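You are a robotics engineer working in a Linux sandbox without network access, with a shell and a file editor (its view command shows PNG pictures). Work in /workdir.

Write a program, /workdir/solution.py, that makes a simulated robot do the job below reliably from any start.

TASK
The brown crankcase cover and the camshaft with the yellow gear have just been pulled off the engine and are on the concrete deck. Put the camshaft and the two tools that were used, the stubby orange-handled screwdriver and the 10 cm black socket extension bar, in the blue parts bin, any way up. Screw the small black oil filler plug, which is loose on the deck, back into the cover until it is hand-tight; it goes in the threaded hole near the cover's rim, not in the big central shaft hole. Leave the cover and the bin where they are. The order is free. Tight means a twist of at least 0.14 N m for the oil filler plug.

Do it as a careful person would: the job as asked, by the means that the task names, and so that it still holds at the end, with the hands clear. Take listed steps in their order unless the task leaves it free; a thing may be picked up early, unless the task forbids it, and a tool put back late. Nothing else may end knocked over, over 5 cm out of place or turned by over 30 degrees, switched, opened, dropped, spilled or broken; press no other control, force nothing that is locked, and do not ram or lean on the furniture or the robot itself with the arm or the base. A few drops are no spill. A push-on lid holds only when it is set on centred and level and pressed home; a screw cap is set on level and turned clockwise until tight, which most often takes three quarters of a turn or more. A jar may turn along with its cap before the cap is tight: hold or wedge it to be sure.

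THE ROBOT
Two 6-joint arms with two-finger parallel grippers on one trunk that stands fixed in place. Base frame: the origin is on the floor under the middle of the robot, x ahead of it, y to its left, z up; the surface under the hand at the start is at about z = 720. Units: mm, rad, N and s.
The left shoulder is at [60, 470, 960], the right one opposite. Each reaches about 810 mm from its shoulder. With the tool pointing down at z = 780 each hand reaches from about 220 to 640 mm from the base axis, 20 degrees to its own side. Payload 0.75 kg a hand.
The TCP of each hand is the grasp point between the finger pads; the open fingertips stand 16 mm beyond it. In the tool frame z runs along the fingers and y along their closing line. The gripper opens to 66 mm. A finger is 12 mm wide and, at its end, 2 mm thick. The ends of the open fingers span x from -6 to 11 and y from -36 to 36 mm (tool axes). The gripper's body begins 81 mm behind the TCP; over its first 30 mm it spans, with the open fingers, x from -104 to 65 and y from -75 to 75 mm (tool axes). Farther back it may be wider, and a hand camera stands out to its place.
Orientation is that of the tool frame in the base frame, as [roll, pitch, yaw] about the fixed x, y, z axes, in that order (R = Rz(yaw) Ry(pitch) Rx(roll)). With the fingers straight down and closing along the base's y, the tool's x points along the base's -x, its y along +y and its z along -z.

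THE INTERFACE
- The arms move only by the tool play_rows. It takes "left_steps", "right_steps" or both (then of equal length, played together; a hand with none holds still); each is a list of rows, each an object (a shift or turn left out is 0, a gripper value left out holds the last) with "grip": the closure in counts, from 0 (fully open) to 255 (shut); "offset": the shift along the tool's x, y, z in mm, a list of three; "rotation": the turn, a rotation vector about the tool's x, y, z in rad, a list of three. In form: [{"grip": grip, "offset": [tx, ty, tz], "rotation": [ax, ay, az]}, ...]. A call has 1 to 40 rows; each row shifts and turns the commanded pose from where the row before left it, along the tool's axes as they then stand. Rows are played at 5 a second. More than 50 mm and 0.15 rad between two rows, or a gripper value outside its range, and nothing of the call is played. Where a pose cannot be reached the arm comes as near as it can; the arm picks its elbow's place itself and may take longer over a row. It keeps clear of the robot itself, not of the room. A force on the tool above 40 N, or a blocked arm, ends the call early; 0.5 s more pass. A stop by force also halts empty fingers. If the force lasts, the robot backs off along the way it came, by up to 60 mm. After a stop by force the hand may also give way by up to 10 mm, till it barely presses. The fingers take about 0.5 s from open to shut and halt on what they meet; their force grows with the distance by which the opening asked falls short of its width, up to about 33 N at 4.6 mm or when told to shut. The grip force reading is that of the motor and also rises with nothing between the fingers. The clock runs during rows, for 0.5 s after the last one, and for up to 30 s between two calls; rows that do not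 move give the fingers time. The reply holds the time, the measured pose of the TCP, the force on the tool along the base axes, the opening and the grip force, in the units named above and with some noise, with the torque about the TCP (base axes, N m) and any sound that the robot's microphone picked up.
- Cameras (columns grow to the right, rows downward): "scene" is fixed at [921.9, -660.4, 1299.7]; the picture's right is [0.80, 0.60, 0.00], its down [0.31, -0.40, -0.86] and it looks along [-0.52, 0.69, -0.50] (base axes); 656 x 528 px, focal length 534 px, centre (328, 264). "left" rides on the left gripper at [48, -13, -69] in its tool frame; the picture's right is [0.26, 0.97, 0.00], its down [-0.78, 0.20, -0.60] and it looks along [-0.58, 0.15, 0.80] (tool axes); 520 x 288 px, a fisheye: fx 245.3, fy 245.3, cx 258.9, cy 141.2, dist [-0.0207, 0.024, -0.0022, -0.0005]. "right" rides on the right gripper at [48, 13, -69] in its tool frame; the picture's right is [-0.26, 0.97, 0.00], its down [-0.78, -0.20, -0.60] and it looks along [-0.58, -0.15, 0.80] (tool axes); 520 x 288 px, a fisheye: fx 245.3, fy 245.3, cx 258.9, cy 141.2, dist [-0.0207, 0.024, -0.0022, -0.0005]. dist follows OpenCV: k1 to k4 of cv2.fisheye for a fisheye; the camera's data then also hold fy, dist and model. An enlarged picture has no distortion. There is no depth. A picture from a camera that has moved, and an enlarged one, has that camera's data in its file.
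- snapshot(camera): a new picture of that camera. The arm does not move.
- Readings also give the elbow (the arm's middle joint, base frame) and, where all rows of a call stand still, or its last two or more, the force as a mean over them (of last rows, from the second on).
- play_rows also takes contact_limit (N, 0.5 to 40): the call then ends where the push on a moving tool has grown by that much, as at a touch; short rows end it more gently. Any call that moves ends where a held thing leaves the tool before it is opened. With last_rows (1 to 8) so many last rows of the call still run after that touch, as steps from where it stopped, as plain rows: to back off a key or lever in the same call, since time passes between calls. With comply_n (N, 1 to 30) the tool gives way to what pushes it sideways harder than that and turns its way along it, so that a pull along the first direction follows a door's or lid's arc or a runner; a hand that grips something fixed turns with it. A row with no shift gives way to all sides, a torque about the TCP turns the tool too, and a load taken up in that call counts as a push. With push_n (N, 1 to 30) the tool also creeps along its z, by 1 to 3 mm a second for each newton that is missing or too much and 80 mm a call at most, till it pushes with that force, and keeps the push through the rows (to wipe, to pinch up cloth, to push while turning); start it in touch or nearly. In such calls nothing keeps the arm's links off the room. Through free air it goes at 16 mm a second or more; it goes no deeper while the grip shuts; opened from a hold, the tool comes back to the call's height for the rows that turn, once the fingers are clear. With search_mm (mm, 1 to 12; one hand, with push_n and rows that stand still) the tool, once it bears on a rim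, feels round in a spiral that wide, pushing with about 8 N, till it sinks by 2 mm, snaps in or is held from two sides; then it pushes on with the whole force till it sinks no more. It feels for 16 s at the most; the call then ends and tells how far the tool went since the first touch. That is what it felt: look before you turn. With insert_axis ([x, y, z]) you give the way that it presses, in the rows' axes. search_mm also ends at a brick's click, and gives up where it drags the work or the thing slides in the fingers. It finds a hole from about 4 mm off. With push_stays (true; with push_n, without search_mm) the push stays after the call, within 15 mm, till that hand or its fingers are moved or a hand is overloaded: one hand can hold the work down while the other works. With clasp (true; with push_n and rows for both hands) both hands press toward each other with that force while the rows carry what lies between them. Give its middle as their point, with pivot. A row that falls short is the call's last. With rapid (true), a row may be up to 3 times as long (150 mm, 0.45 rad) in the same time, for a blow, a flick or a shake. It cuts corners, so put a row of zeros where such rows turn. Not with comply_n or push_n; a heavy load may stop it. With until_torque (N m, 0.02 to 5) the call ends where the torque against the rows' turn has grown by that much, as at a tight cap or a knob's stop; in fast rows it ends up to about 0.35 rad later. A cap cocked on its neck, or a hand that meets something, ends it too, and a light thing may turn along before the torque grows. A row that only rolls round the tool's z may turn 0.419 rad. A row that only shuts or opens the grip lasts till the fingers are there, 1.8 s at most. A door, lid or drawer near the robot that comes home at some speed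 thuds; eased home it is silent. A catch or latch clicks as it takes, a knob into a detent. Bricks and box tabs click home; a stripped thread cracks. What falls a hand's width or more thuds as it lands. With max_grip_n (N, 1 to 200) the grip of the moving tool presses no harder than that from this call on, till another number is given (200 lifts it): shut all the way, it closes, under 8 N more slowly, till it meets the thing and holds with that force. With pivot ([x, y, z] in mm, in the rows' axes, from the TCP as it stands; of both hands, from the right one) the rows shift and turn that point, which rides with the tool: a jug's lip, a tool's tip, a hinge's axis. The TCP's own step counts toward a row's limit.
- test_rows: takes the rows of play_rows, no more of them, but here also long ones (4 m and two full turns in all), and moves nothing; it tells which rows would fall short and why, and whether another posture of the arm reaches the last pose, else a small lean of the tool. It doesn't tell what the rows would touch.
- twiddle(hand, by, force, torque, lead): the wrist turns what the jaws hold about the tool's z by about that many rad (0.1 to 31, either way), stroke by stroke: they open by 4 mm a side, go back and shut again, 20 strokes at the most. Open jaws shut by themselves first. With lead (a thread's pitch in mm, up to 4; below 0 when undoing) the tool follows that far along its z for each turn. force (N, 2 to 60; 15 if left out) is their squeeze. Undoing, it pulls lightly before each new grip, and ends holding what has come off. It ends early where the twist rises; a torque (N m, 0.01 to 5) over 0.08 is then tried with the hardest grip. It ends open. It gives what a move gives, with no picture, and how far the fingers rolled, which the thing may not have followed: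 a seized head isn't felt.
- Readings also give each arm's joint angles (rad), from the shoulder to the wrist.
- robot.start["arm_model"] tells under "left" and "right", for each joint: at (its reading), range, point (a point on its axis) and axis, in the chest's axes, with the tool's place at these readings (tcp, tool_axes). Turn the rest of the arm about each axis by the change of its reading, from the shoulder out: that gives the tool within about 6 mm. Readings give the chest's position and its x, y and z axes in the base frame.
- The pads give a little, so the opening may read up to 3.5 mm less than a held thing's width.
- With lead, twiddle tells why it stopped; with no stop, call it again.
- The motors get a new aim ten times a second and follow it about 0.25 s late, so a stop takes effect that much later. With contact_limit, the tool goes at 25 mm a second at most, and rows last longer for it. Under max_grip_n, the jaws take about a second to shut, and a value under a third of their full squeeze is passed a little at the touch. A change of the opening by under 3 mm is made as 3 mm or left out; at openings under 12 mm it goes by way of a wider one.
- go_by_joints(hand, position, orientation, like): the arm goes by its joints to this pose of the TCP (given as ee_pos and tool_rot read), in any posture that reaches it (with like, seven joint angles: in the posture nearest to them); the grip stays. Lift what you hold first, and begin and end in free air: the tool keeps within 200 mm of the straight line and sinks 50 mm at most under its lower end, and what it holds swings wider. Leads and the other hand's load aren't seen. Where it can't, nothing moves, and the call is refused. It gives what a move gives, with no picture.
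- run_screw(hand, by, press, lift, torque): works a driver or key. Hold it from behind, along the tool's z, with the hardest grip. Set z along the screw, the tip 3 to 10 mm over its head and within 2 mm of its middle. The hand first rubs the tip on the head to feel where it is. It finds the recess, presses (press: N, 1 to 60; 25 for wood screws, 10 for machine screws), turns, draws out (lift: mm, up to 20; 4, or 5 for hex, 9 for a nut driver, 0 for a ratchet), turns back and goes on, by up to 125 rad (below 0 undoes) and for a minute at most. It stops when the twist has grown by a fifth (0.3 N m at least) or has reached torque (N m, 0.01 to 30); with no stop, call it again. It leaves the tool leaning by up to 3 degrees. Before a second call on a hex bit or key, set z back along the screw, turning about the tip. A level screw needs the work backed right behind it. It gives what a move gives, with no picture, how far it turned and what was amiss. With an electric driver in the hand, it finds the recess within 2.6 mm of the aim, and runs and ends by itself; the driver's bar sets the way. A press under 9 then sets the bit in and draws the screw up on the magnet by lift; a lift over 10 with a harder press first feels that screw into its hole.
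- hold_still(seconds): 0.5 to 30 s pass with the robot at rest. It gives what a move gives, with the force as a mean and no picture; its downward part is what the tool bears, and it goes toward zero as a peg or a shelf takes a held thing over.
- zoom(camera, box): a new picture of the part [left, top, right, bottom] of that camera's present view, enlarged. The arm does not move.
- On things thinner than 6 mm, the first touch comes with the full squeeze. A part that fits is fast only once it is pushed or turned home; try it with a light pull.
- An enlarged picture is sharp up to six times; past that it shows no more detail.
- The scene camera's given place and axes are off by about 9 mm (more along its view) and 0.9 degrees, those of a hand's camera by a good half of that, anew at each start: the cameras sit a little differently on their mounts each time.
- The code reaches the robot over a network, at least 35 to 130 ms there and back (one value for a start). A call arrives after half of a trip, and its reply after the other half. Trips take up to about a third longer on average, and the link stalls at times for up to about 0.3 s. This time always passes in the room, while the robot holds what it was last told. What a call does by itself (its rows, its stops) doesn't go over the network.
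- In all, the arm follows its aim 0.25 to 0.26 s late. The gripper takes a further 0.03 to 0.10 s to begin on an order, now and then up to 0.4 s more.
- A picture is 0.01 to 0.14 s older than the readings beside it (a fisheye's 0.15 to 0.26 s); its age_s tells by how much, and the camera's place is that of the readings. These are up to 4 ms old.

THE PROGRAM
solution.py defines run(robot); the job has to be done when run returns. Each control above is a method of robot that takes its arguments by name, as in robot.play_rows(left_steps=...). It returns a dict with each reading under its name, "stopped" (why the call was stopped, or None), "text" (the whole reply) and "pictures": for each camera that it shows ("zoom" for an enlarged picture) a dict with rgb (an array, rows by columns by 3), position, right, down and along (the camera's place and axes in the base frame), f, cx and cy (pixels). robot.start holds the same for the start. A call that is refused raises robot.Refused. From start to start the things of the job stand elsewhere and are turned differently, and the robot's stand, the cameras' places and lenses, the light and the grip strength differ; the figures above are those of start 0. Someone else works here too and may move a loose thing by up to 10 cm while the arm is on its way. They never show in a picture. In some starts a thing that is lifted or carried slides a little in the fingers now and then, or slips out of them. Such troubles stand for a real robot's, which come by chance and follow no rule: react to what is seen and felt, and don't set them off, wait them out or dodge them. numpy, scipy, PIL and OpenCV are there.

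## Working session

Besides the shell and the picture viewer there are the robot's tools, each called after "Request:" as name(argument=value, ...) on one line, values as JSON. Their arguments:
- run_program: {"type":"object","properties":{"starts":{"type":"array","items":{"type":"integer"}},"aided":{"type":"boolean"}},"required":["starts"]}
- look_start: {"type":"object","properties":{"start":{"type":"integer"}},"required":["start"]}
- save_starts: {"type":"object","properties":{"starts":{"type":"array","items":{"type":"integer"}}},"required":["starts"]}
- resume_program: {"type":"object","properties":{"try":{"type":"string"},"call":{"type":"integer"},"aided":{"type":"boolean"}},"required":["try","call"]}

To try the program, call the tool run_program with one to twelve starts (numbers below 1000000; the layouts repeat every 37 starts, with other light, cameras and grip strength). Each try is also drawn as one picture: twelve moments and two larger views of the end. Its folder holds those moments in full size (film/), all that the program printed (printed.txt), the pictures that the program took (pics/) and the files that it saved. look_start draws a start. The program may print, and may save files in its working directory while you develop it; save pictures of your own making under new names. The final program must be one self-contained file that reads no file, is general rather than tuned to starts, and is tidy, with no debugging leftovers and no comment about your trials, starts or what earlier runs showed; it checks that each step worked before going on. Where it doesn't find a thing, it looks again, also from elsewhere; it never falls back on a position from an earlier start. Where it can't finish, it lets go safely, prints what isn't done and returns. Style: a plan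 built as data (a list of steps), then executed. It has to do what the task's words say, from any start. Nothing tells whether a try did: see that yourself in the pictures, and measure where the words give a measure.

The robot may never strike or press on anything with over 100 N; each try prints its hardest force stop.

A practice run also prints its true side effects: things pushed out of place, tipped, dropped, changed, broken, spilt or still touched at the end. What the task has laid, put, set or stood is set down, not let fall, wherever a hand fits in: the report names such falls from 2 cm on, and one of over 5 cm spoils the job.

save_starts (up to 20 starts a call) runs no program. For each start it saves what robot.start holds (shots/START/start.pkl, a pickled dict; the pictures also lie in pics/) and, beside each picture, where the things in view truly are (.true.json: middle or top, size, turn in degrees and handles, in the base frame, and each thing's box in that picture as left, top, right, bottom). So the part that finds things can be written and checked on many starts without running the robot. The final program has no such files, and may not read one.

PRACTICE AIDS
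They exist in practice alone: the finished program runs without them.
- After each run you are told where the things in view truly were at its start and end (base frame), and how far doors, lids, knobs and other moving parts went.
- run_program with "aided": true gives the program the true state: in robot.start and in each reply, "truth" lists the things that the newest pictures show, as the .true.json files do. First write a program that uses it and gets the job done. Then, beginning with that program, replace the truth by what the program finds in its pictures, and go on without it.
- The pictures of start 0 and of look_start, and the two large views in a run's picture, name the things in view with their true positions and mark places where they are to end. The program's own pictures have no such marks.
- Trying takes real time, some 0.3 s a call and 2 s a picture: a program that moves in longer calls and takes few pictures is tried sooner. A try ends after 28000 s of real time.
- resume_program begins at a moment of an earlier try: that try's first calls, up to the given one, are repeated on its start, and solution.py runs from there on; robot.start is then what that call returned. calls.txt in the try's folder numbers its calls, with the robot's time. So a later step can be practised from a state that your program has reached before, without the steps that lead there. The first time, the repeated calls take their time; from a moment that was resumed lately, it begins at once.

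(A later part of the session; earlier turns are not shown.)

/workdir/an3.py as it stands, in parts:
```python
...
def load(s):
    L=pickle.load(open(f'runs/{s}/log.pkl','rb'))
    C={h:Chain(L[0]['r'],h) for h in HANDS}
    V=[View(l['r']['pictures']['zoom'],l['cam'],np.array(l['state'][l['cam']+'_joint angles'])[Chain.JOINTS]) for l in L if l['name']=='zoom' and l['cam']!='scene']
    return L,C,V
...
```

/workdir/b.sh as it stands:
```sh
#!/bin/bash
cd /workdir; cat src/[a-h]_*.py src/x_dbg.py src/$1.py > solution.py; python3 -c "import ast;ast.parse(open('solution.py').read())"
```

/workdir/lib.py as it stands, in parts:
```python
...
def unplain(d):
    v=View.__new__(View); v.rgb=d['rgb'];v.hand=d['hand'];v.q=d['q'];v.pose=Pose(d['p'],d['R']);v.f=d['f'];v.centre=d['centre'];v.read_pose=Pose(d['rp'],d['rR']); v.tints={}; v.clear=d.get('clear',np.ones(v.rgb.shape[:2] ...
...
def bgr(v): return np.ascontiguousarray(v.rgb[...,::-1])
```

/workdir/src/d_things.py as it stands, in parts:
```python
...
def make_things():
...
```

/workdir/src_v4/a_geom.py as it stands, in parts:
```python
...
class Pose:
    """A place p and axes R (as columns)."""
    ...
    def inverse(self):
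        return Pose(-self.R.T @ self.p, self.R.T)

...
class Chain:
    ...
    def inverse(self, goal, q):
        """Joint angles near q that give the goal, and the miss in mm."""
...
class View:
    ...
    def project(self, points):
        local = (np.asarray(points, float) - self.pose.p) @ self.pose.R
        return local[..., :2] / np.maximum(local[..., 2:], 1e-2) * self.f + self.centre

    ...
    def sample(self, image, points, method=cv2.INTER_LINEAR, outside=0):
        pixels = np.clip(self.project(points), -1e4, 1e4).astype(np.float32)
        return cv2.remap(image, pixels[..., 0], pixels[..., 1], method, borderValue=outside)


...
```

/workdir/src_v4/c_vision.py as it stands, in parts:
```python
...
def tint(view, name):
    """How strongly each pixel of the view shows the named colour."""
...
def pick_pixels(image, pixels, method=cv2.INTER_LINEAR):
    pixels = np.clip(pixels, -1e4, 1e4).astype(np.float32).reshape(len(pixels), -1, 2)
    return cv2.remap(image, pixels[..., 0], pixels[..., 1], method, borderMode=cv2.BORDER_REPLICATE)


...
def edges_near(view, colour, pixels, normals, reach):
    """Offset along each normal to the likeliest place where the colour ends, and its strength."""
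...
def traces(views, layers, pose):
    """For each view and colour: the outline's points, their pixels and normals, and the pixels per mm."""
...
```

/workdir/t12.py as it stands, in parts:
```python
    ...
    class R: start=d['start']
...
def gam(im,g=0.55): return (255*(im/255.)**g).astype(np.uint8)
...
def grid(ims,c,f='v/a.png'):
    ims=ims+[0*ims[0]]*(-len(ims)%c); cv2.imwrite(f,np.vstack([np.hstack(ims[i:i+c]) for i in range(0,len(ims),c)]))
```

```bash
cd /workdir && cat src/h_run.py src/x_dbg.py src/x_exp15.py t12.py rep.sh ed.py lib.py
```

```text
# ---------------------------------------------------------------- the plan

Step = namedtuple("Step", "aim action arguments", defaults=((),))
PLAN = [
    Step("survey the deck", survey),
    Step("put the extension bar in the bin", put_in_bin, ("bar",)),
    Step("put the screwdriver in the bin", put_in_bin, ("screwdriver",)),
    Step("put the camshaft in the bin", put_in_bin, ("camshaft",)),
    Step("set the filler plug in its hole", insert_plug),
    Step("screw the filler plug tight", screw_plug),
    Step("move the hands clear", clear_hands),
]
ATTEMPTS = 5


def attempt(cell, action, *arguments):
    """Run an action; gives what went wrong, or None."""
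    try:
        action(cell, *arguments)
    except (Trouble, cell.robot.Refused) as trouble:
        return trouble
    return None


def back_off(cell, arm):
    """Draw a low hand straight up, so that what follows starts in free air."""
    loaded = cell.feel_load(arm)
    if arm.pose.p[2] < DECK + 180:
        if not loaded:
            arm.grip(min(arm.opening + 12, FULL_OPENING))
        arm.jump(arm.q)
        ways = [arm.pose.shifted(height * UP) for height in (140, 90, 60, 30)]
        arm.follow([next((way for way in ways if arm.joints_for(way) is not None), drawn_back(arm.pose))], pace=10)


def unload(cell, arm):
    """Set down what the hand still holds: on free deck, or else straight below."""
    if arm.load:
        attempt(cell, put_on_deck, arm, deck_site(cell, Site(arm.pose, (0, 0), (0, 0))))
    if arm.load:
        height = arm.pose(arm.held(arm.load.corners))[:, 2].min() - DECK
        attempt(cell, lambda _: arm.follow([arm.pose.shifted(-height * UP)], pace=5, free=False))
        arm.load.lost, arm.load = True, None
        attempt(cell, back_off, arm)


def run(robot):
    cell, undone = Cell(robot), []
    for step in PLAN:
        for _ in range(ATTEMPTS):
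            trouble = attempt(cell, step.action, *step.arguments)
            if trouble is None:
                print(f"Done: {step.aim}.")
                break
            print(f"Trouble ({step.aim}): {trouble}.")
            for arm in cell.arms:
                attempt(cell, back_off, arm)
        else:
            undone.append(step.aim)
            for arm in cell.arms:
                unload(cell, arm)
            if step.action is survey:
                undone = [step.aim for step in PLAN]
                break
        trace("STEP", step.aim, checkpoint(cell, PLAN.index(step)))
    print("NOT done: " + "; ".join(undone) + "." if undone else "The job is done.")


import pickle, time as _t, traceback
np.set_printoptions(precision=1,suppress=True,linewidth=200)
CALLS=[0]; CELL_=[None]
def trace(*a):
    with open('log.txt','a') as f: print('[%d %.0fs]'%(CALLS[0],CELL_[0].state['time_s']),*a,file=f)
_init=Cell.__init__
def _i(self,robot): _init(self,robot); CELL_[0]=self
Cell.__init__=_i
_call=Cell.call
LAST={}; KEY=dict(bar='extension bar',screwdriver='stubby screwdriver',camshaft='camshaft',plug='oil filler plug')
def where(): return '>'.join(f.name for f in traceback.extract_stack()[:-2] if f.name not in('_c','run','attempt','<module>','play','lead','_ld','_run_module_as_main','_run_code'))[-45:]
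_lead=Arm.lead
def _ld(self,path,free=True):
    names=[f.name for f in traceback.extract_stack()]
    if free and 'engage' not in names and 'enter_hole' not in names:
        out=[t for t in self.cell.things.values() if t.pose and 'pick' in names and 'travel' not in names and np.linalg.norm(t.centre-self.pose.p)<130 and t.lying and t is min(self.cell.things.values(),key=lambda u:np.linalg.norm((u.centre-self.tool_at(path[-1]).p)[:2]) if u.pose and u.lying else 1e9)]
        sp=Space(self.cell.bodies(*out)); load=self.held(skin(self.load.body)) if self.load else NOTHING
        g=[sp.hand_gaps(self.tool_at(q),self.opening,load).min() for q in path]
        if min(g)<3.5: trace('TIGHT',np.round([g[0],min(g),g[-1]],1),np.argmin(g),len(g),where())
    return _lead(self,path,free)
Arm.lead=_ld
def _c(self,name,**k):
    CALLS[0]+=1; r=_call(self,name,**k)
    if r: trace('STOPPED',r.split(';')[0].split('(the read')[0],where())
    tx=self.state['text']
    for a in self.arms:
        F=np.linalg.norm(a.reading('ft_force'))
        if F>28: trace('FORCE',a.hand,round(F),a.reading('ft_force'),'q2 %.2f'%a.q[2],where())
    held=[KEY[a.load.name] for a in self.arms if a.load]
    for t in self.state.get('truth',[]):
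        if 'centre' in t and t['name'] in list(KEY.values())+['parts bin','crankcase cover']:
            n=t['name']; c=np.array(t['centre'],float)
            if n in LAST and n not in held and np.linalg.norm(c-LAST[n])>5: trace('MOVED',n,LAST[n],c,'t',t.get('tilt'),where()); LAST[n]=c
            if n not in LAST or n in held: LAST[n]=c
    for l in tx.split('\n'):
        if 'sound' in l.lower() or 'heard' in l.lower() or 'short' in l.lower(): trace('TEXT',l[:200])
    return r
Cell.call=_c
_look=Arm.look
VIEWS=[]
def _l(self,*a,**k):
    CALLS[0]+=1; v=_look(self,*a,**k); VIEWS.append((CALLS[0],v)); return v
Arm.look=_l
def plain(v): return dict(clear=v.clear,rgb=v.rgb,hand=v.hand,q=v.q,p=v.pose.p,R=v.pose.R,f=v.f,centre=v.centre,rp=v.read_pose.p,rR=v.read_pose.R)
def checkpoint(cell,tag):
    P=lambda p:p and (p.p,p.R)
    d=dict(start={k:v for k,v in cell.first.items()} if hasattr(cell,'first') else cell.robot.start,calls=CALLS[0],deck=cell.deck,
      arms=[dict(errors=a.errors,drift=a.drift,stickiness=a.stickiness,aim=a.aim,load=a.load and a.load.name,held=P(a.held)) for a in cell.arms],
      things={n:(P(t.pose),t.lost) for n,t in cell.things.items()})
    pickle.dump(d,open(f'cp_{tag}.pkl','wb'))
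def restore(robot,path,tag_lost=False):
    d=pickle.load(open(path,'rb')); now=robot.start
    class Rb: start=d['start']
    cell=Cell(Rb); cell.robot=robot; cell.state=now; cell.first=d['start']; cell.deck=d['deck']; CALLS[0]=d['calls']
    P=lambda p:p and Pose(*p)
    for n,(p,b) in d['things'].items(): cell.things[n].pose=P(p); cell.things[n].lost=b and tag_lost
    for a,x in zip(cell.arms,d['arms']):
        a.robot=robot; a.adrift=False; a.errors,a.drift,a.stickiness,a.aim=x['errors'],x['drift'],x['stickiness'],x['aim']; a.load=x['load'] and cell.things[x['load']]; a.held=P(x['held'])
    return cell
def dump_views(): pickle.dump({'views':[dict(plain(v),n=n) for n,v in VIEWS]},open('data.pkl','wb'))
def tr(cell,*names):
    for t in cell.state.get('truth',[]):
        if t['name'] in names: print('    TRUE',{k:v for k,v in t.items() if k not in('size','box')})
def truth(cell):
    o=''
    for t in cell.state.get('truth',[]):
        if t['name'] in('oil filler plug','crankcase cover'): o+='| %s %d,%d,%d y%d t%d '%(t['name'][:3],*t['centre'],t['yaw'],t['tilt'])
    return o

_attempt=attempt
def attempt(cell,action,*a):
    r=_attempt(cell,action,*a)
    if r: trace('TROUBLE',str(r)[:70])
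    return r
_run=run
def run(robot):
    try: _run(robot)
    except Exception: traceback.print_exc(file=__import__('sys').stdout)
    dump_views()
INHAND=[]
def snap(cell,arm):
    t=arm.load; cell.rest(); v=arm.look(arm.pose([PAD_MIDDLE,0,10]),55,at_load=True)
    tt=[x for x in cell.state.get('truth',[]) if x['name']==KEY[t.name]]
    INHAND.append(dict(name=t.name,view=plain(v),tool=(arm.pose.p,arm.pose.R),held=(arm.held.p,arm.held.R),w=arm.opening,true=tt and tt[0]['centre']))
def _travel(cell,arm,goal):
    path=cell.route(arm,goal)
    if not arm.load: return arm.lead(path)
    snap(cell,arm)
    for leg in np.array_split(path,len(path)//7+1):
        arm.lead(leg); snap(cell,arm)
Cell.travel=_travel
del PLAN[3:]
def run(robot):
    try: _run(robot)
    except Exception: traceback.print_exc(file=__import__('sys').stdout)
    pickle.dump(INHAND,open('inhand.pkl','wb'))
exec(open('lib.py').read())
def cp(run,tag):
    d=pickle.load(open(f'runs/{run}/cp_{tag}.pkl','rb')); T=make_things()
    for n,(p,b) in d['things'].items(): T[n].pose=p and Pose(*p)
    return T,d
def views(run):
    D=pickle.load(open(f'runs/{run}/data.pkl','rb')); return {x['n']:unplain(x) for x in D['views']}
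def arm_of(d,i):
    class R: start=d['start']
    class C: robot=R; state=R.start
    a=Arm(C,HANDS[i]); a.errors=d['arms'][i]['errors']; return a
def gam(im,g=0.55): return (255*(im/255.)**g).astype(np.uint8)
def crop(v,c,rad,im,n=400):
    r=1.3*rad*v.f/np.linalg.norm(v.pose.p-c); c=v.project(c); k=n/2/r
    M=np.array([[k,0,n/2-k*c[0]],[0,k,n/2-k*c[1]]]); return cv2.warpAffine(im,M,(n,n),flags=cv2.INTER_CUBIC),M
def dbg(v,t,pose,g=0.7,n=400):
    im,M=crop(v,pose(t.middle),t.radius,gam(bgr(v),g),n)
    for c,parts in t.layers:
        P,nn=outline(v,parts,pose)
        if len(P)<2: continue
        px=v.project(pose(P)); sc=v.f/np.mean((pose(P)-v.pose.p)@v.pose.R[:,2]); off,st=edges_near(v,c,px,nn,max(3.5,1.5*sc))
        ok=(st>0.2)&(np.abs(off)<max(1.5,1.2*sc))
        for u,o,s in zip(px@M[:,:2].T+M[:,2],ok,st): cv2.circle(im,tuple(int(round(x)) for x in u),1,(0,255,0) if o else (0,255,255) if s>0.2 else (0,0,255),-1)
    return im
def grid(ims,c,f='v/a.png'):
    ims=ims+[0*ims[0]]*(-len(ims)%c); cv2.imwrite(f,np.vstack([np.hstack(ims[i:i+c]) for i in range(0,len(ims),c)]))
#!/bin/bash
# notable log lines of all starts of a run
for d in runs/$1_start*; do echo "== $d"; grep -E "TROUBLE|STOPPED|TIGHT|cover turned|closer|TEXT|askew" $d/log.txt | cut -c1-${2:-150} | head -${3:-8}; grep -c " entry " $d/log.txt | awk '$1>1{print "entries",$1}'; done
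def sub(f,a,b,n=1):
    f='src/'+f+'.py'; s=open(f).read(); assert s.count(a)>=1,(f,a); assert n!=1 or s.count(a)==1,(f,a,s.count(a)); open(f,'w').write(s.replace(a,b))
def between(f,a,b,new):
    f='src/'+f+'.py'; s=open(f).read(); i=s.index(a); j=s.index(b,i) if b else len(s); open(f,'w').write(s[:i]+new+s[j:])
import pickle,sys,glob,time
for f in sorted(glob.glob('src/[a-w]_*.py')): exec(open(f).read())
from mont import mont
np.set_printoptions(precision=1,suppress=True,linewidth=170)
def unplain(d):
    v=View.__new__(View); v.rgb=d['rgb'];v.hand=d['hand'];v.q=d['q'];v.pose=Pose(d['p'],d['R']);v.f=d['f'];v.centre=d['centre'];v.read_pose=Pose(d['rp'],d['rR']); v.tints={}; v.clear=d.get('clear',np.ones(v.rgb.shape[:2],np.uint8)); return v
def data(s):
    D=pickle.load(open(f'runs/{s}/data.pkl','rb'))
    for k,v in D.items():
        if isinstance(v,list) and v and isinstance(v[0],dict) and 'rgb' in v[0]: D[k]=[unplain(x) for x in v]
    if 'start' in D:
        class R: start=D['start']
        class C: robot=R; state=R.start
        D['arms']={h:Arm(C,h) for h in HANDS}
        for h,a in D['arms'].items(): a.errors=D['errors'][h]
        for k,V in D.items():
            if isinstance(V,list) and V and isinstance(V[0],View):
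                for v in V:
                    if v.clear.all() and v.hand:
                        a=D['arms'][v.hand]; tool=v.pose@a.camera_at(Pose([0,0,0])).inverse()
                        v.clear=1-cv2.dilate(draw_parts(v,[tool(p) for p in fingers(66)]),np.ones((5,5)))
    return D
def show(v,layers,pose,im=None,col=(0,255,0)):
    if im is None:
        im=bgr(v).copy(); im[(v.clear==0)&(np.indices(v.clear.shape).sum(0)%6==0)]=(255,0,255)
    for c,parts in layers:
        P,n=outline(v,parts,pose,200)
        for u in v.project(pose(P)): cv2.circle(im,tuple(int(round(x)) for x in u),0,col,-1)
    return im
def bgr(v): return np.ascontiguousarray(v.rgb[...,::-1])
```

```bash
cd /workdir && export OMP_NUM_THREADS=1 OPENBLAS_NUM_THREADS=1 && cat > t25.py <<'E'
exec(open('t12.py').read())
import glob
ims=[]
for f in sorted(glob.glob('runs/036_start*/inhand.pkl')):
    D=pickle.load(open(f,'rb'))
    print(f,len(D))
    for d in D:
        tool=Pose(*d['tool']); 
        tc=tool.inverse()(np.array(d['true'],float)) if d['true'] else None
        print('  ',d['name'],'w',d['w'],'tool',tool.p,'lean',np.degrees(np.arccos(-tool.R[2,2])).round(),'true in tool',tc)
E
python3 t25.py | cut -c1-130 | head -120
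```

```text
runs/036_start1/inhand.pkl 10
   bar w 9.1 tool [283.  -19.3 765.4] lean 14.0 true in tool [28.3  0.6  3.1]
   bar w 9.1 tool [445.8  33.6 863.3] lean 17.0 true in tool [28.7 -1.3  4. ]
   bar w 9.1 tool [559.8 134.3 953.2] lean 20.0 true in tool [29.3 -1.   3.8]
   bar w 9.1 tool [586.4 177.3 898.2] lean 15.0 true in tool [30.4 -1.2  3.1]
   screwdriver w 25.9 tool [368.7 224.5 770.8] lean 34.0 true in tool [ 3.7 -1.4 10.2]
   screwdriver w 25.9 tool [369.4 224.8 897.8] lean 34.0 true in tool [ 4.1 -1.6 10.3]
   screwdriver w 25.9 tool [394.9 214.5 968.5] lean 30.0 true in tool [ 3.1 -1.9 10. ]
   screwdriver w 25.9 tool [447.9 200.2 958.8] lean 21.0 true in tool [ 3.1 -1.6  9.4]
   screwdriver w 25.9 tool [493.9 189.7 940.3] lean 12.0 true in tool [ 2.9 -1.9  9.8]
   screwdriver w 25.9 tool [529.2 185.3 917.1] lean 5.0 true in tool [ 2.3 -1.2 10.1]
runs/036_start10/inhand.pkl 10
   bar w 9.2 tool [343.2 139.2 767.5] lean 18.0 true in tool [ 0.9 -0.8  9.7]
   bar w 9.2 tool [367.9 110.4 903.3] lean 35.0 true in tool [ 1.6 -1.3 10.3]
   bar w 9.2 tool [504.8 147.7 906.1] lean 30.0 true in tool [ 0.3 -0.1 10.4]
   bar w 9.2 tool [605.5 227.9 909.7] lean 27.0 true in tool [-0.2  1.3 10.4]
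   bar w 9.2 tool [675.6 333.9 901.8] lean 23.0 true in tool [ 1.2  3.7 10. ]
   screwdriver w 27.2 tool [444.  285.6 772.7] lean 20.0 true in tool [-27.8   5.1  17.1]
   screwdriver w 27.2 tool [516.  289.  868.5] lean 12.0 true in tool [-28.3   4.9  17. ]
   screwdriver w 27.2 tool [ 638.4  328.  1022.3] lean 33.0 true in tool [-30.8   5.   17.9]
   screwdriver w 27.2 tool [ 688.4  349.1 1060.7] lean 45.0 true in tool [-32.4   4.8  18.3]
   screwdriver w 27.2 tool [690.2 347.1 921.9] lean 33.0 true in tool [-31.4   4.9  17.8]
runs/036_start20/inhand.pkl 15
   bar w 9.1 tool [250.3 195.2 767.2] lean 21.0 true in tool [ 6.7  6.8 13.2]
   bar w 9.1 tool [281.3 166.5 870.3] lean 27.0 true in tool [ 6.9  6.8 11.6]
   bar w 9.1 tool [336.9 160.7 892.6] lean 25.0 true in tool [12.7  8.7 12.1]
   bar w 9.1 tool [395.9 170.3 913.4] lean 21.0 true in tool [18.   4.7 11.8]
   bar w 9.1 tool [446.7 189.2 931.7] lean 17.0 true in tool [18.9 -1.5 11.6]
   bar w 9.1 tool [495.2 219.8 951.3] lean 14.0 true in tool [15.9 -7.6 15.2]
   bar w 9.1 tool [539.4 258.9 972.1] lean 11.0 true in tool [  9.8 -10.7  15.9]
   bar w 9.1 tool [550.5 275.1 904.6] lean 3.0 true in tool [  6.4 -10.1  17.8]
   screwdriver w 26.0 tool [245.7 343.2 772.6] lean 28.0 true in tool [ 5.3  7.7 14.2]
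   screwdriver w 26.0 tool [292.  332.9 840.1] lean 24.0 true in tool [ 5.5  8.  11.7]
   screwdriver w 26.0 tool [321.8 322.7 898.4] lean 27.0 true in tool [ 5.9  8.2 10.4]
   screwdriver w 26.0 tool [400.9 296.2 920.7] lean 26.0 true in tool [ 6.6  8.5 10.2]
   screwdriver w 26.0 tool [473.6 271.6 927.3] lean 24.0 true in tool [7.2 9.8 9.9]
   screwdriver w 26.0 tool [535.6 250.8 922.6] lean 20.0 true in tool [ 8.5 10.4 10.8]
   screwdriver w 25.8 tool [583.1 233.7 907.4] lean 16.0 true in tool [ 8.2 11.1 10.8]
runs/036_start42/inhand.pkl 12
   bar w 9.1 tool [351.6  36.6 767. ] lean 9.0 true in tool [-1.1  4.3  9.5]
   bar w 9.1 tool [367.7  10.1 903.2] lean 23.0 true in tool [-2.   4.5 10. ]
   bar w 9.1 tool [451.2  93.1 909.1] lean 15.0 true in tool [-3.8  3.3 10.2]
   bar w 9.1 tool [516.3 210.  898.3] lean 3.0 true in tool [-4.9  0.8  9.3]
   bar w 9.1 tool [544.6 333.5 894.4] lean 10.0 true in tool [-3.9 -1.3  8.9]
   screwdriver w 26.4 tool [317.8 400.1 771.4] lean 34.0 true in tool [21.7 -3.6 20.2]
   screwdriver w 26.4 tool [318.4 400.6 902.3] lean 34.0 true in tool [21.1 -3.3 19.8]
   screwdriver w 26.4 tool [364.2 397.3 905.7] lean 28.0 true in tool [18.5 -1.7 20.3]
   screwdriver w 26.3 tool [411.3 385.7 910. ] lean 23.0 true in tool [17.4  2.  19.8]
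   screwdriver w 26.3 tool [458.2 369.  910.5] lean 17.0 true in tool [20.7  3.7 20.4]
   screwdriver w 26.3 tool [498.3 345.9 911.6] lean 13.0 true in tool [23.7  2.4 20.4]
   screwdriver w 26.3 tool [534.9 319.1 912.4] lean 10.0 true in tool [24.7 -1.  20.5]
runs/036_start48/inhand.pkl 11
   bar w 9.2 tool [271.  -24.4 765.1] lean 11.0 true in tool [21.7  1.7 13.3]
   bar w 9.2 tool [420.2  61.3 834.9] lean 5.0 true in tool [21.6  2.2 12.8]
   bar w 9.2 tool [516.2 170.5 896.1] lean 6.0 true in tool [20.4  3.1 12.3]
   bar w 9.2 tool [576.4 307.  959. ] lean 11.0 true in tool [18.7  3.3 12.3]
   bar w 9.2 tool [581.3 357.8 898.2] lean 4.0 true in tool [18.6  3.1 12. ]
   screwdriver w 27.5 tool [245.4 242.  768.9] lean 41.0 true in tool [35.9  2.8 36.6]
   screwdriver w 27.5 tool [246.4 242.9 879.9] lean 41.0 true in tool [36.   2.5 37.7]
   screwdriver w 27.5 tool [335.8 256.5 915.2] lean 32.0 true in tool [34.9  3.1 36.4]
   screwdriver w 27.5 tool [446.9 289.3 947.8] lean 20.0 true in tool [34.1  2.1 36.2]
   screwdriver w 27.4 tool [546.7 347.4 993.8] lean 16.0 true in tool [32.2 -0.1 36. ]
   screwdriver w 27.4 tool [562.4 358.9 927.1] lean 9.0 true in tool [32.6  0.1 36.8]
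runs/036_start56/inhand.pkl 13
   bar w 8.9 tool [294.9  69.8 766.2] lean 10.0 true in tool [ 7.3 -5.2  9.7]
   bar w 9.2 tool [309.9  39.3 887.3] lean 21.0 true in tool [ 7.7 -5.1 10.5]
   bar w 9.2 tool [418.6  67.9 909.2] lean 19.0 true in tool [10.1 -3.1  9.9]
   bar w 9.2 tool [518.2 129.6 905.4] lean 14.0 true in tool [11.1  0.3 14.2]
   bar w 9.2 tool [594.9 218.3 898.7] lean 10.0 true in tool [10.6  4.5 13.5]
   screwdriver w 26.6 tool [343.2 361.1 772. ] lean 17.0 true in tool [-19.5   4.4  13.8]
   screwdriver w 26.6 tool [385.  352.6 870. ] lean 17.0 true in tool [-19.4   4.1  14.5]
   screwdriver w 26.6 tool [439.4 326.3 885.9] lean 18.0 true in tool [-21.7  -0.7  14.4]
   screwdriver w 26.6 tool [484.3 299.3 896. ] lean 18.0 true in tool [-19.2  -6.   14.6]
   screwdriver w 26.3 tool [522.5 271.6 903.2] lean 18.0 true in tool [-13.6  -7.9  14.9]
   screwdriver w 26.3 tool [552.3 246.6 908.3] lean 19.0 true in tool [-8.4 -6.2 14.4]
   screwdriver w 25.9 tool [574.3 222.2 912.3] lean 18.0 true in tool [-6.3 -0.7 14.3]
   screwdriver w 25.9 tool [592.  199.9 913.3] lean 18.0 true in tool [-7.5  4.3 14. ]
runs/036_start59/inhand.pkl 17
   bar w 9.0 tool [454.  224.9 766.5] lean 21.0 true in tool [-26.9   3.5  20.4]
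   bar w 9.0 tool [482.5 201.5 907.2] lean 22.0 true in tool [-26.7   3.4  19.8]
   bar w 9.0 tool [520.3 203.5 915.5] lean 23.0 true in tool [-25.    2.8  19.8]
   bar w 9.0 tool [560.4 211.8 921.2] lean 24.0 true in tool [-22.9   2.   20.1]
   bar w 9.0 tool [595.9 224.3 923.9] lean 25.0 true in tool [-22.7  -0.2  20.1]
   bar w 9.0 tool [630.3 240.9 929.7] lean 27.0 true in tool [-24.3  -1.8  19.1]
   bar w 9.0 tool [657.  260.1 933.7] lean 28.0 true in tool [-26.1  -2.8  19.5]
   bar w 9.0 tool [681.6 278.5 936.7] lean 29.0 true in tool [-28.3  -2.7  19.7]
   screwdriver w 27.7 tool [314.3 464.5 771. ] lean 21.0 true in tool [-36.3   4.   21.6]
   screwdriver w 27.7 tool [359.4 450.4 852.3] lean 25.0 true in tool [-36.6   3.5  20.5]
   screwdriver w 27.7 tool [429.7 423.3 872.9] lean 27.0 true in tool [-34.6   5.   20.6]
   screwdriver w 27.7 tool [494.7 398.5 892.4] lean 28.0 true in tool [-32.    3.1  20.6]
   screwdriver w 27.7 tool [544.8 371.2 904.3] lean 29.0 true in tool [-31.3   2.   19.9]
   screwdriver w 27.7 tool [588.9 343.6 918.2] lean 29.0 true in tool [-31.4   0.1  20.4]
   screwdriver w 27.7 tool [623.  319.9 927.3] lean 30.0 true in tool [-32.   -1.7  20.2]
   screwdriver w 27.7 tool [656.5 290.7 935.4] lean 30.0 true in tool [-34.3  -2.5  20. ]
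   screwdriver w 27.7 tool [680.7 265.3 944.1] lean 31.0 true in tool [-36.3  -1.   20.4]
runs/036_start62/inhand.pkl 13
   bar w 9.2 tool [315.2  -2.8 765.1] lean 9.0 true in tool [10.2 -3.2  7.8]
   bar w 9.2 tool [378.1  12.1 803. ] lean 6.0 true in tool [ 8.8 -2.   8.2]
   bar w 9.2 tool [425.4  39.4 831.3] lean 6.0 true in tool [8.4 0.  8.5]
   bar w 9.2 tool [472.3  69.8 864.7] lean 8.0 true in tool [10.1  1.7  8.4]
   bar w 9.2 tool [515.5 107.4 898.6] lean 12.0 true in tool [11.8  2.6  8.1]
   bar w 9.2 tool [553.4 149.5 933.5] lean 16.0 true in tool [13.6  1.7  8.9]
   bar w 9.2 tool [588.1 196.9 973. ] lean 21.0 true in tool [14.7 -0.5  8.7]
   bar w 9.2 tool [595.2 216.4 894.9] lean 14.0 true in tool [14.9 -1.5  8.7]
   screwdriver w 26.9 tool [355.5 355.6 773.6] lean 26.0 true in tool [30.3  1.6 21.7]
   screwdriver w 26.9 tool [490.4 310.4 852.7] lean 8.0 true in tool [28.7  2.1 22.2]
   screwdriver w 26.9 tool [584.5 262.9 986. ] lean 24.0 true in tool [28.1  1.3 22.2]
   screwdriver w 26.9 tool [ 624.1  232.7 1045.8] lean 35.0 true in tool [27.4 -0.5 22.4]
   screwdriver w 26.9 tool [630.7 230.3 913. ] lean 23.0 true in tool [27.1 -0.2 22.2]
```

```bash
cd /workdir && export OMP_NUM_THREADS=1 OPENBLAS_NUM_THREADS=1 && cat > t26.py <<'E'
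exec(open('t12.py').read())
ims=[]
for s,name in ((20,'bar'),(56,'bar'),(59,'bar')):
    D=[d for d in pickle.load(open(f'runs/036_start{s}/inhand.pkl','rb')) if d['name']==name]
    D=(D+[None]*8)[:8]
    ims+=[cv2.resize(gam(bgr(unplain(d['view'])),0.6),(250,250),interpolation=cv2.INTER_AREA) if d else np.zeros((250,250,3),np.uint8) for d in D]
grid(ims,8)
E
python3 t26.py
```

```text
(no output)
```

View /workdir/v/a.png

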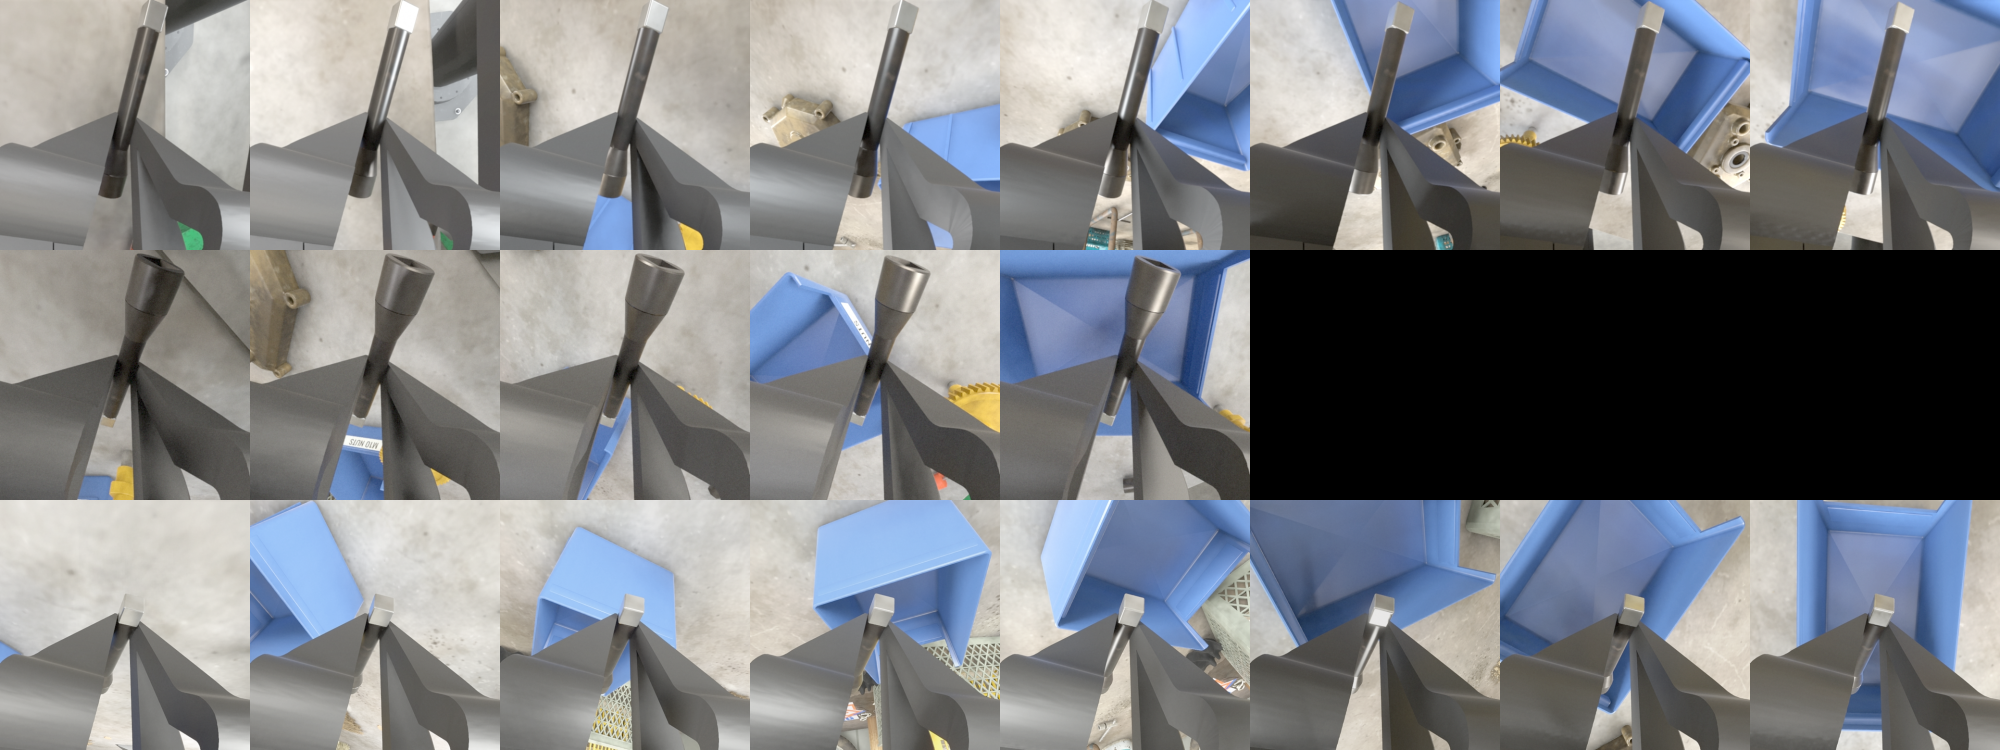

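```bash
cd /workdir && export OMP_NUM_THREADS=1 OPENBLAS_NUM_THREADS=1 && cat > t27.py <<'E'
exec(open('t12.py').read())
T=make_things()
def slopes(view):
    image=cv2.GaussianBlur(np.log(view.rgb.astype(np.float32)+12),(0,0),1.3)
    g=np.dstack([cv2.Sobel(image,-1,1,0).sum(2)+0, cv2.Sobel(image,-1,0,1).sum(2)])
    return g/(np.linalg.norm(g,axis=2,keepdims=True)+EPS)
EPS=0.6
rng=np.random.default_rng(0)
def slide(first,tool0,second,tool1,thing,held):
    low,high=thing.corners.min(0)-2,thing.corners.max(0)+2
    pts=held(rng.uniform(low,high,(150,150,3)))
    down=-tool1.R[2]
    a=first.sample(slopes(first)*first.clear[...,None],tool0(pts))
    b=slopes(second)*second.clear[...,None]
    S=np.arange(-2,12.1,0.5)
    sc=np.array([((a*second.sample(b,tool1(pts+s*down))).sum(2)**2).mean() for s in S])
    return S[np.argmax(sc)],sc.max()*100,sc[4]*100
for f in sorted(glob.glob('runs/036_start*/inhand.pkl')):
    D=pickle.load(open(f,'rb'))
    for name in('bar','screwdriver'):
        E=[d for d in D if d['name']==name]
        v0,t0=unplain(E[0]['view']),Pose(*E[0]['tool'])
        t=time.time()
        r=[slide(v0,t0,unplain(d['view']),Pose(*d['tool']),T[name],Pose(*d['held'])) for d in E[1:]]
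        print(f[9:17],name[:3],' '.join('%4.1f(%.1f/%.1f)'%x for x in r),'%.2fs'%((time.time()-t)/len(r)))
E
python3 t27.py
```

```text
start1/i bar  1.5(3.7/3.6)  3.0(2.8/2.6) -0.5(2.5/2.5) 0.09s
start1/i scr  0.5(4.5/4.4)  1.0(4.5/4.2)  0.0(4.2/4.2)  1.0(3.7/3.6)  1.5(3.6/3.5) 0.08s
start10/ bar  0.5(5.2/4.8)  0.5(4.1/3.9)  0.5(4.5/4.3)  1.0(3.4/3.1) 0.08s
start10/ scr  0.0(5.7/5.7)  0.0(3.2/3.2) -0.5(3.9/3.8)  0.0(4.6/4.6) 0.08s
start20/ bar 12.0(7.7/7.2) -1.0(5.2/5.1) -2.0(5.8/5.5)  4.0(6.4/6.1)  5.0(3.9/2.7)  5.5(4.6/2.9)  9.5(4.8/2.9) 0.08s
start20/ scr  0.5(3.6/3.6)  0.5(3.9/3.9) -0.5(3.8/3.8)  0.5(3.4/3.4)  0.5(3.3/3.2)  0.0(3.2/3.2) 0.08s
start42/ bar -0.5(3.8/3.7) -0.5(3.3/3.2) -1.5(2.8/2.7) -0.5(2.5/2.4) 0.08s
start42/ scr  0.0(3.5/3.5)  0.5(2.3/2.3)  1.0(2.0/1.8)  0.5(2.1/2.0)  0.5(1.9/1.8)  0.0(2.4/2.4) 0.08s
start48/ bar  1.0(5.7/5.6) 10.0(4.6/4.1) 12.0(3.6/3.1) 10.0(3.7/2.9) 0.07s
start48/ scr  0.0(3.8/3.8)  0.0(2.6/2.6)  1.0(2.5/2.4)  2.0(2.8/2.6)  1.5(2.5/2.3) 0.08s
start56/ bar -1.5(3.5/3.3)  0.5(3.7/3.7)  1.0(2.9/2.9)  4.5(2.8/2.6) 0.07s
start56/ scr  0.5(5.2/5.2) -0.5(4.0/4.0) -0.5(3.4/3.3)  0.0(2.6/2.6)  0.0(2.8/2.8) -1.0(2.7/2.7)  0.0(2.9/2.9) 0.07s
start59/ bar  0.0(0.7/0.7) -0.5(0.4/0.4)  0.0(0.6/0.6)  1.0(0.5/0.4)  1.5(0.5/0.5) -2.0(0.3/0.2)  3.5(0.5/0.5) 0.07s
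start59/ scr  0.0(2.6/2.6)  0.0(2.0/2.0) -0.5(1.9/1.6)  0.0(1.4/1.4)  0.0(1.8/1.8)  1.0(1.8/1.7)  0.0(2.2/2.2)  1.5(2.4/2.3) 0.07s
start62/ bar  3.0(4.1/3.6)  6.5(3.3/2.5)  4.0(4.0/3.4)  2.0(4.2/3.7)  0.5(3.8/3.8)  0.0(4.3/4.3)  0.5(4.6/4.6) 0.07s
start62/ scr  0.0(1.9/1.9)  0.5(2.0/1.9)  1.0(2.1/2.0)  1.0(2.2/1.9) 0.07s
```

```bash
cd /workdir && export OMP_NUM_THREADS=1 OPENBLAS_NUM_THREADS=1 && cat > t28.py <<'E'
exec(open('t12.py').read())
T=make_things()
def marks(view,tool,thing,held):
    out=[]
    for v,colour,points,pixels,normals,scale in traces([view],thing.layers,tool@held):
        off,st=edges_near(v,colour,pixels,normals,2.5*scale)
        k=st>0.25
        out.append((colour,held(points[k]),off[k,None]*normals[k],normals[k]))
    return out
def slide(M,view,tool):
    S=np.arange(-2,12.1,0.5); down=-tool.R[2]; sc=0; n=0
    for colour,points,off,normals in M:
        if not len(points): continue
        px=view.project(tool(points[:,None]+S[:,None]*down))+off[:,None]
        im=tint(view,colour); side=1.3*normals[:,None]
        d=pick_pixels(im,px-side)-pick_pixels(im,px+side)
        sc=sc+np.sqrt(np.maximum(d,0)).sum(0); n+=len(points)
    sc=sc/max(n,1)+0*S
    return S[np.argmax(sc)],sc.max(),sc[4]
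ims=[]
for f in sorted(glob.glob('runs/036_start*/inhand.pkl')):
    D=pickle.load(open(f,'rb'))
    for name in('bar','screwdriver'):
        E=[d for d in D if d['name']==name]
        v0,t0=unplain(E[0]['view']),Pose(*E[0]['tool']); held=Pose(*E[0]['held'])
        M=marks(v0,t0,T[name],held)
        im=gam(bgr(v0),0.6).copy(); im[v0.clear==0]//=2
        for c,p,o,nn in M:
            for u in v0.project(t0(p))+o: cv2.circle(im,tuple(int(round(x)) for x in u),2,(0,255,0),-1)
        ims.append(cv2.resize(im,(330,330),interpolation=cv2.INTER_AREA))
        r=[slide(M,unplain(d['view']),Pose(*d['tool'])) for d in E[1:]]
        print(f[9:17],name[:3],sum(len(m[1]) for m in M),' '.join('%4.1f(%.2f/%.2f)'%x for x in r))
grid(ims,6)
E
python3 t28.py
```

```text
start1/i bar 42  3.0(0.56/0.41)  3.0(0.49/0.32) 12.0(0.29/0.13)
start1/i scr 151  0.0(0.47/0.47)  0.5(0.47/0.46)  0.0(0.53/0.53)  0.0(0.36/0.36)  0.0(0.28/0.28)
start10/ bar 79  1.0(0.55/0.40)  0.5(0.46/0.46)  1.0(0.44/0.25)  1.0(0.43/0.29)
start10/ scr 112 -0.5(0.69/0.67)  0.0(0.61/0.61) -0.5(0.56/0.47)  0.0(0.60/0.60)
start20/ bar 57 -0.5(0.52/0.51) -1.0(0.72/0.62) -2.0(0.60/0.35)  5.0(0.65/0.36)  5.5(0.55/0.12)  5.5(0.61/0.12) 10.5(0.59/0.12)
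start20/ scr 132  0.0(0.49/0.49)  0.5(0.51/0.49) -0.5(0.65/0.64)  1.0(0.64/0.48)  0.5(0.60/0.55)  0.5(0.67/0.64)
start42/ bar 45 -1.0(0.65/0.52) -1.0(0.67/0.59) -2.0(0.63/0.44) -0.5(0.59/0.51)
start42/ scr 142  0.0(0.77/0.77)  0.5(0.75/0.72)  1.0(0.51/0.36)  0.5(0.70/0.57)  0.5(0.66/0.52)  0.0(0.62/0.62)
start48/ bar 58 -0.5(0.69/0.69) 12.0(0.39/0.21) -2.0(0.10/0.05) 12.0(0.35/0.12)
start48/ scr 125 -0.5(0.55/0.52)  1.0(0.62/0.56)  2.0(0.72/0.51)  5.5(0.50/0.35)  5.0(0.45/0.28)
start56/ bar 77 -1.0(0.58/0.49)  0.0(0.63/0.63)  1.0(0.37/0.33)  4.0(0.39/0.27)
start56/ scr 123  0.0(0.43/0.43)  0.0(0.51/0.51) -0.5(0.32/0.27) -0.5(0.25/0.25) 12.0(0.25/0.21)  2.0(0.32/0.22)  1.0(0.41/0.31)
start59/ bar 1  0.5(0.54/0.52) -2.0(0.34/0.19) -1.0(0.23/0.12) -1.5(0.16/0.00)  0.5(0.29/0.20)  2.0(0.65/0.00) -1.5(0.42/0.39)
start59/ scr 106  0.0(0.70/0.70) -0.5(0.70/0.63) -0.5(0.62/0.43)  0.0(0.43/0.43) -0.5(0.34/0.31)  0.0(0.27/0.27) -0.5(0.25/0.18)  0.5(0.25/0.23)
start62/ bar 76  3.5(0.44/0.20)  7.0(0.33/0.08)  6.0(0.29/0.06)  3.0(0.44/0.20)  1.0(0.42/0.32)  0.5(0.39/0.34)  0.0(0.40/0.40)
start62/ scr 135  0.0(0.73/0.73)  0.5(0.55/0.50)  0.5(0.58/0.50)  1.0(0.65/0.44)
```

View /workdir/v/a.png

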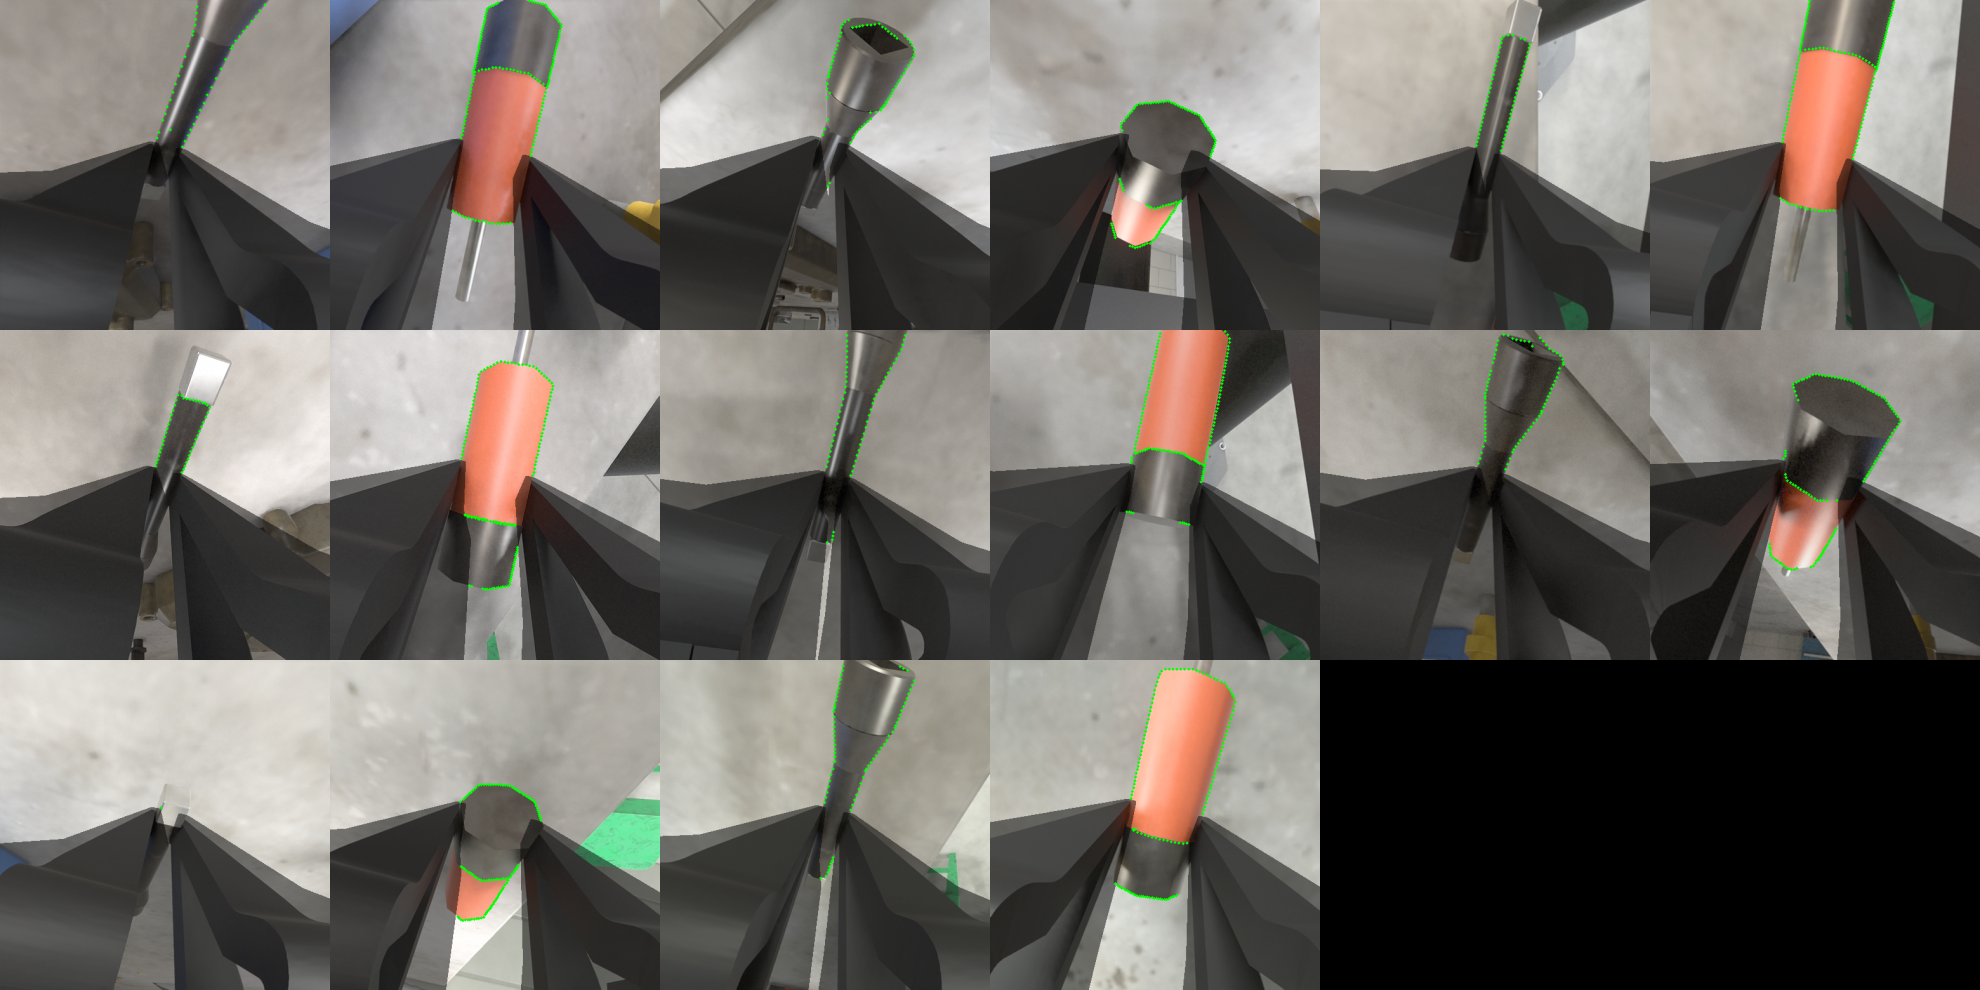

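```bash
cd /workdir && ./b.sh x_none && wc solution.py
```

```text
 1872 10506 88899 solution.py
```

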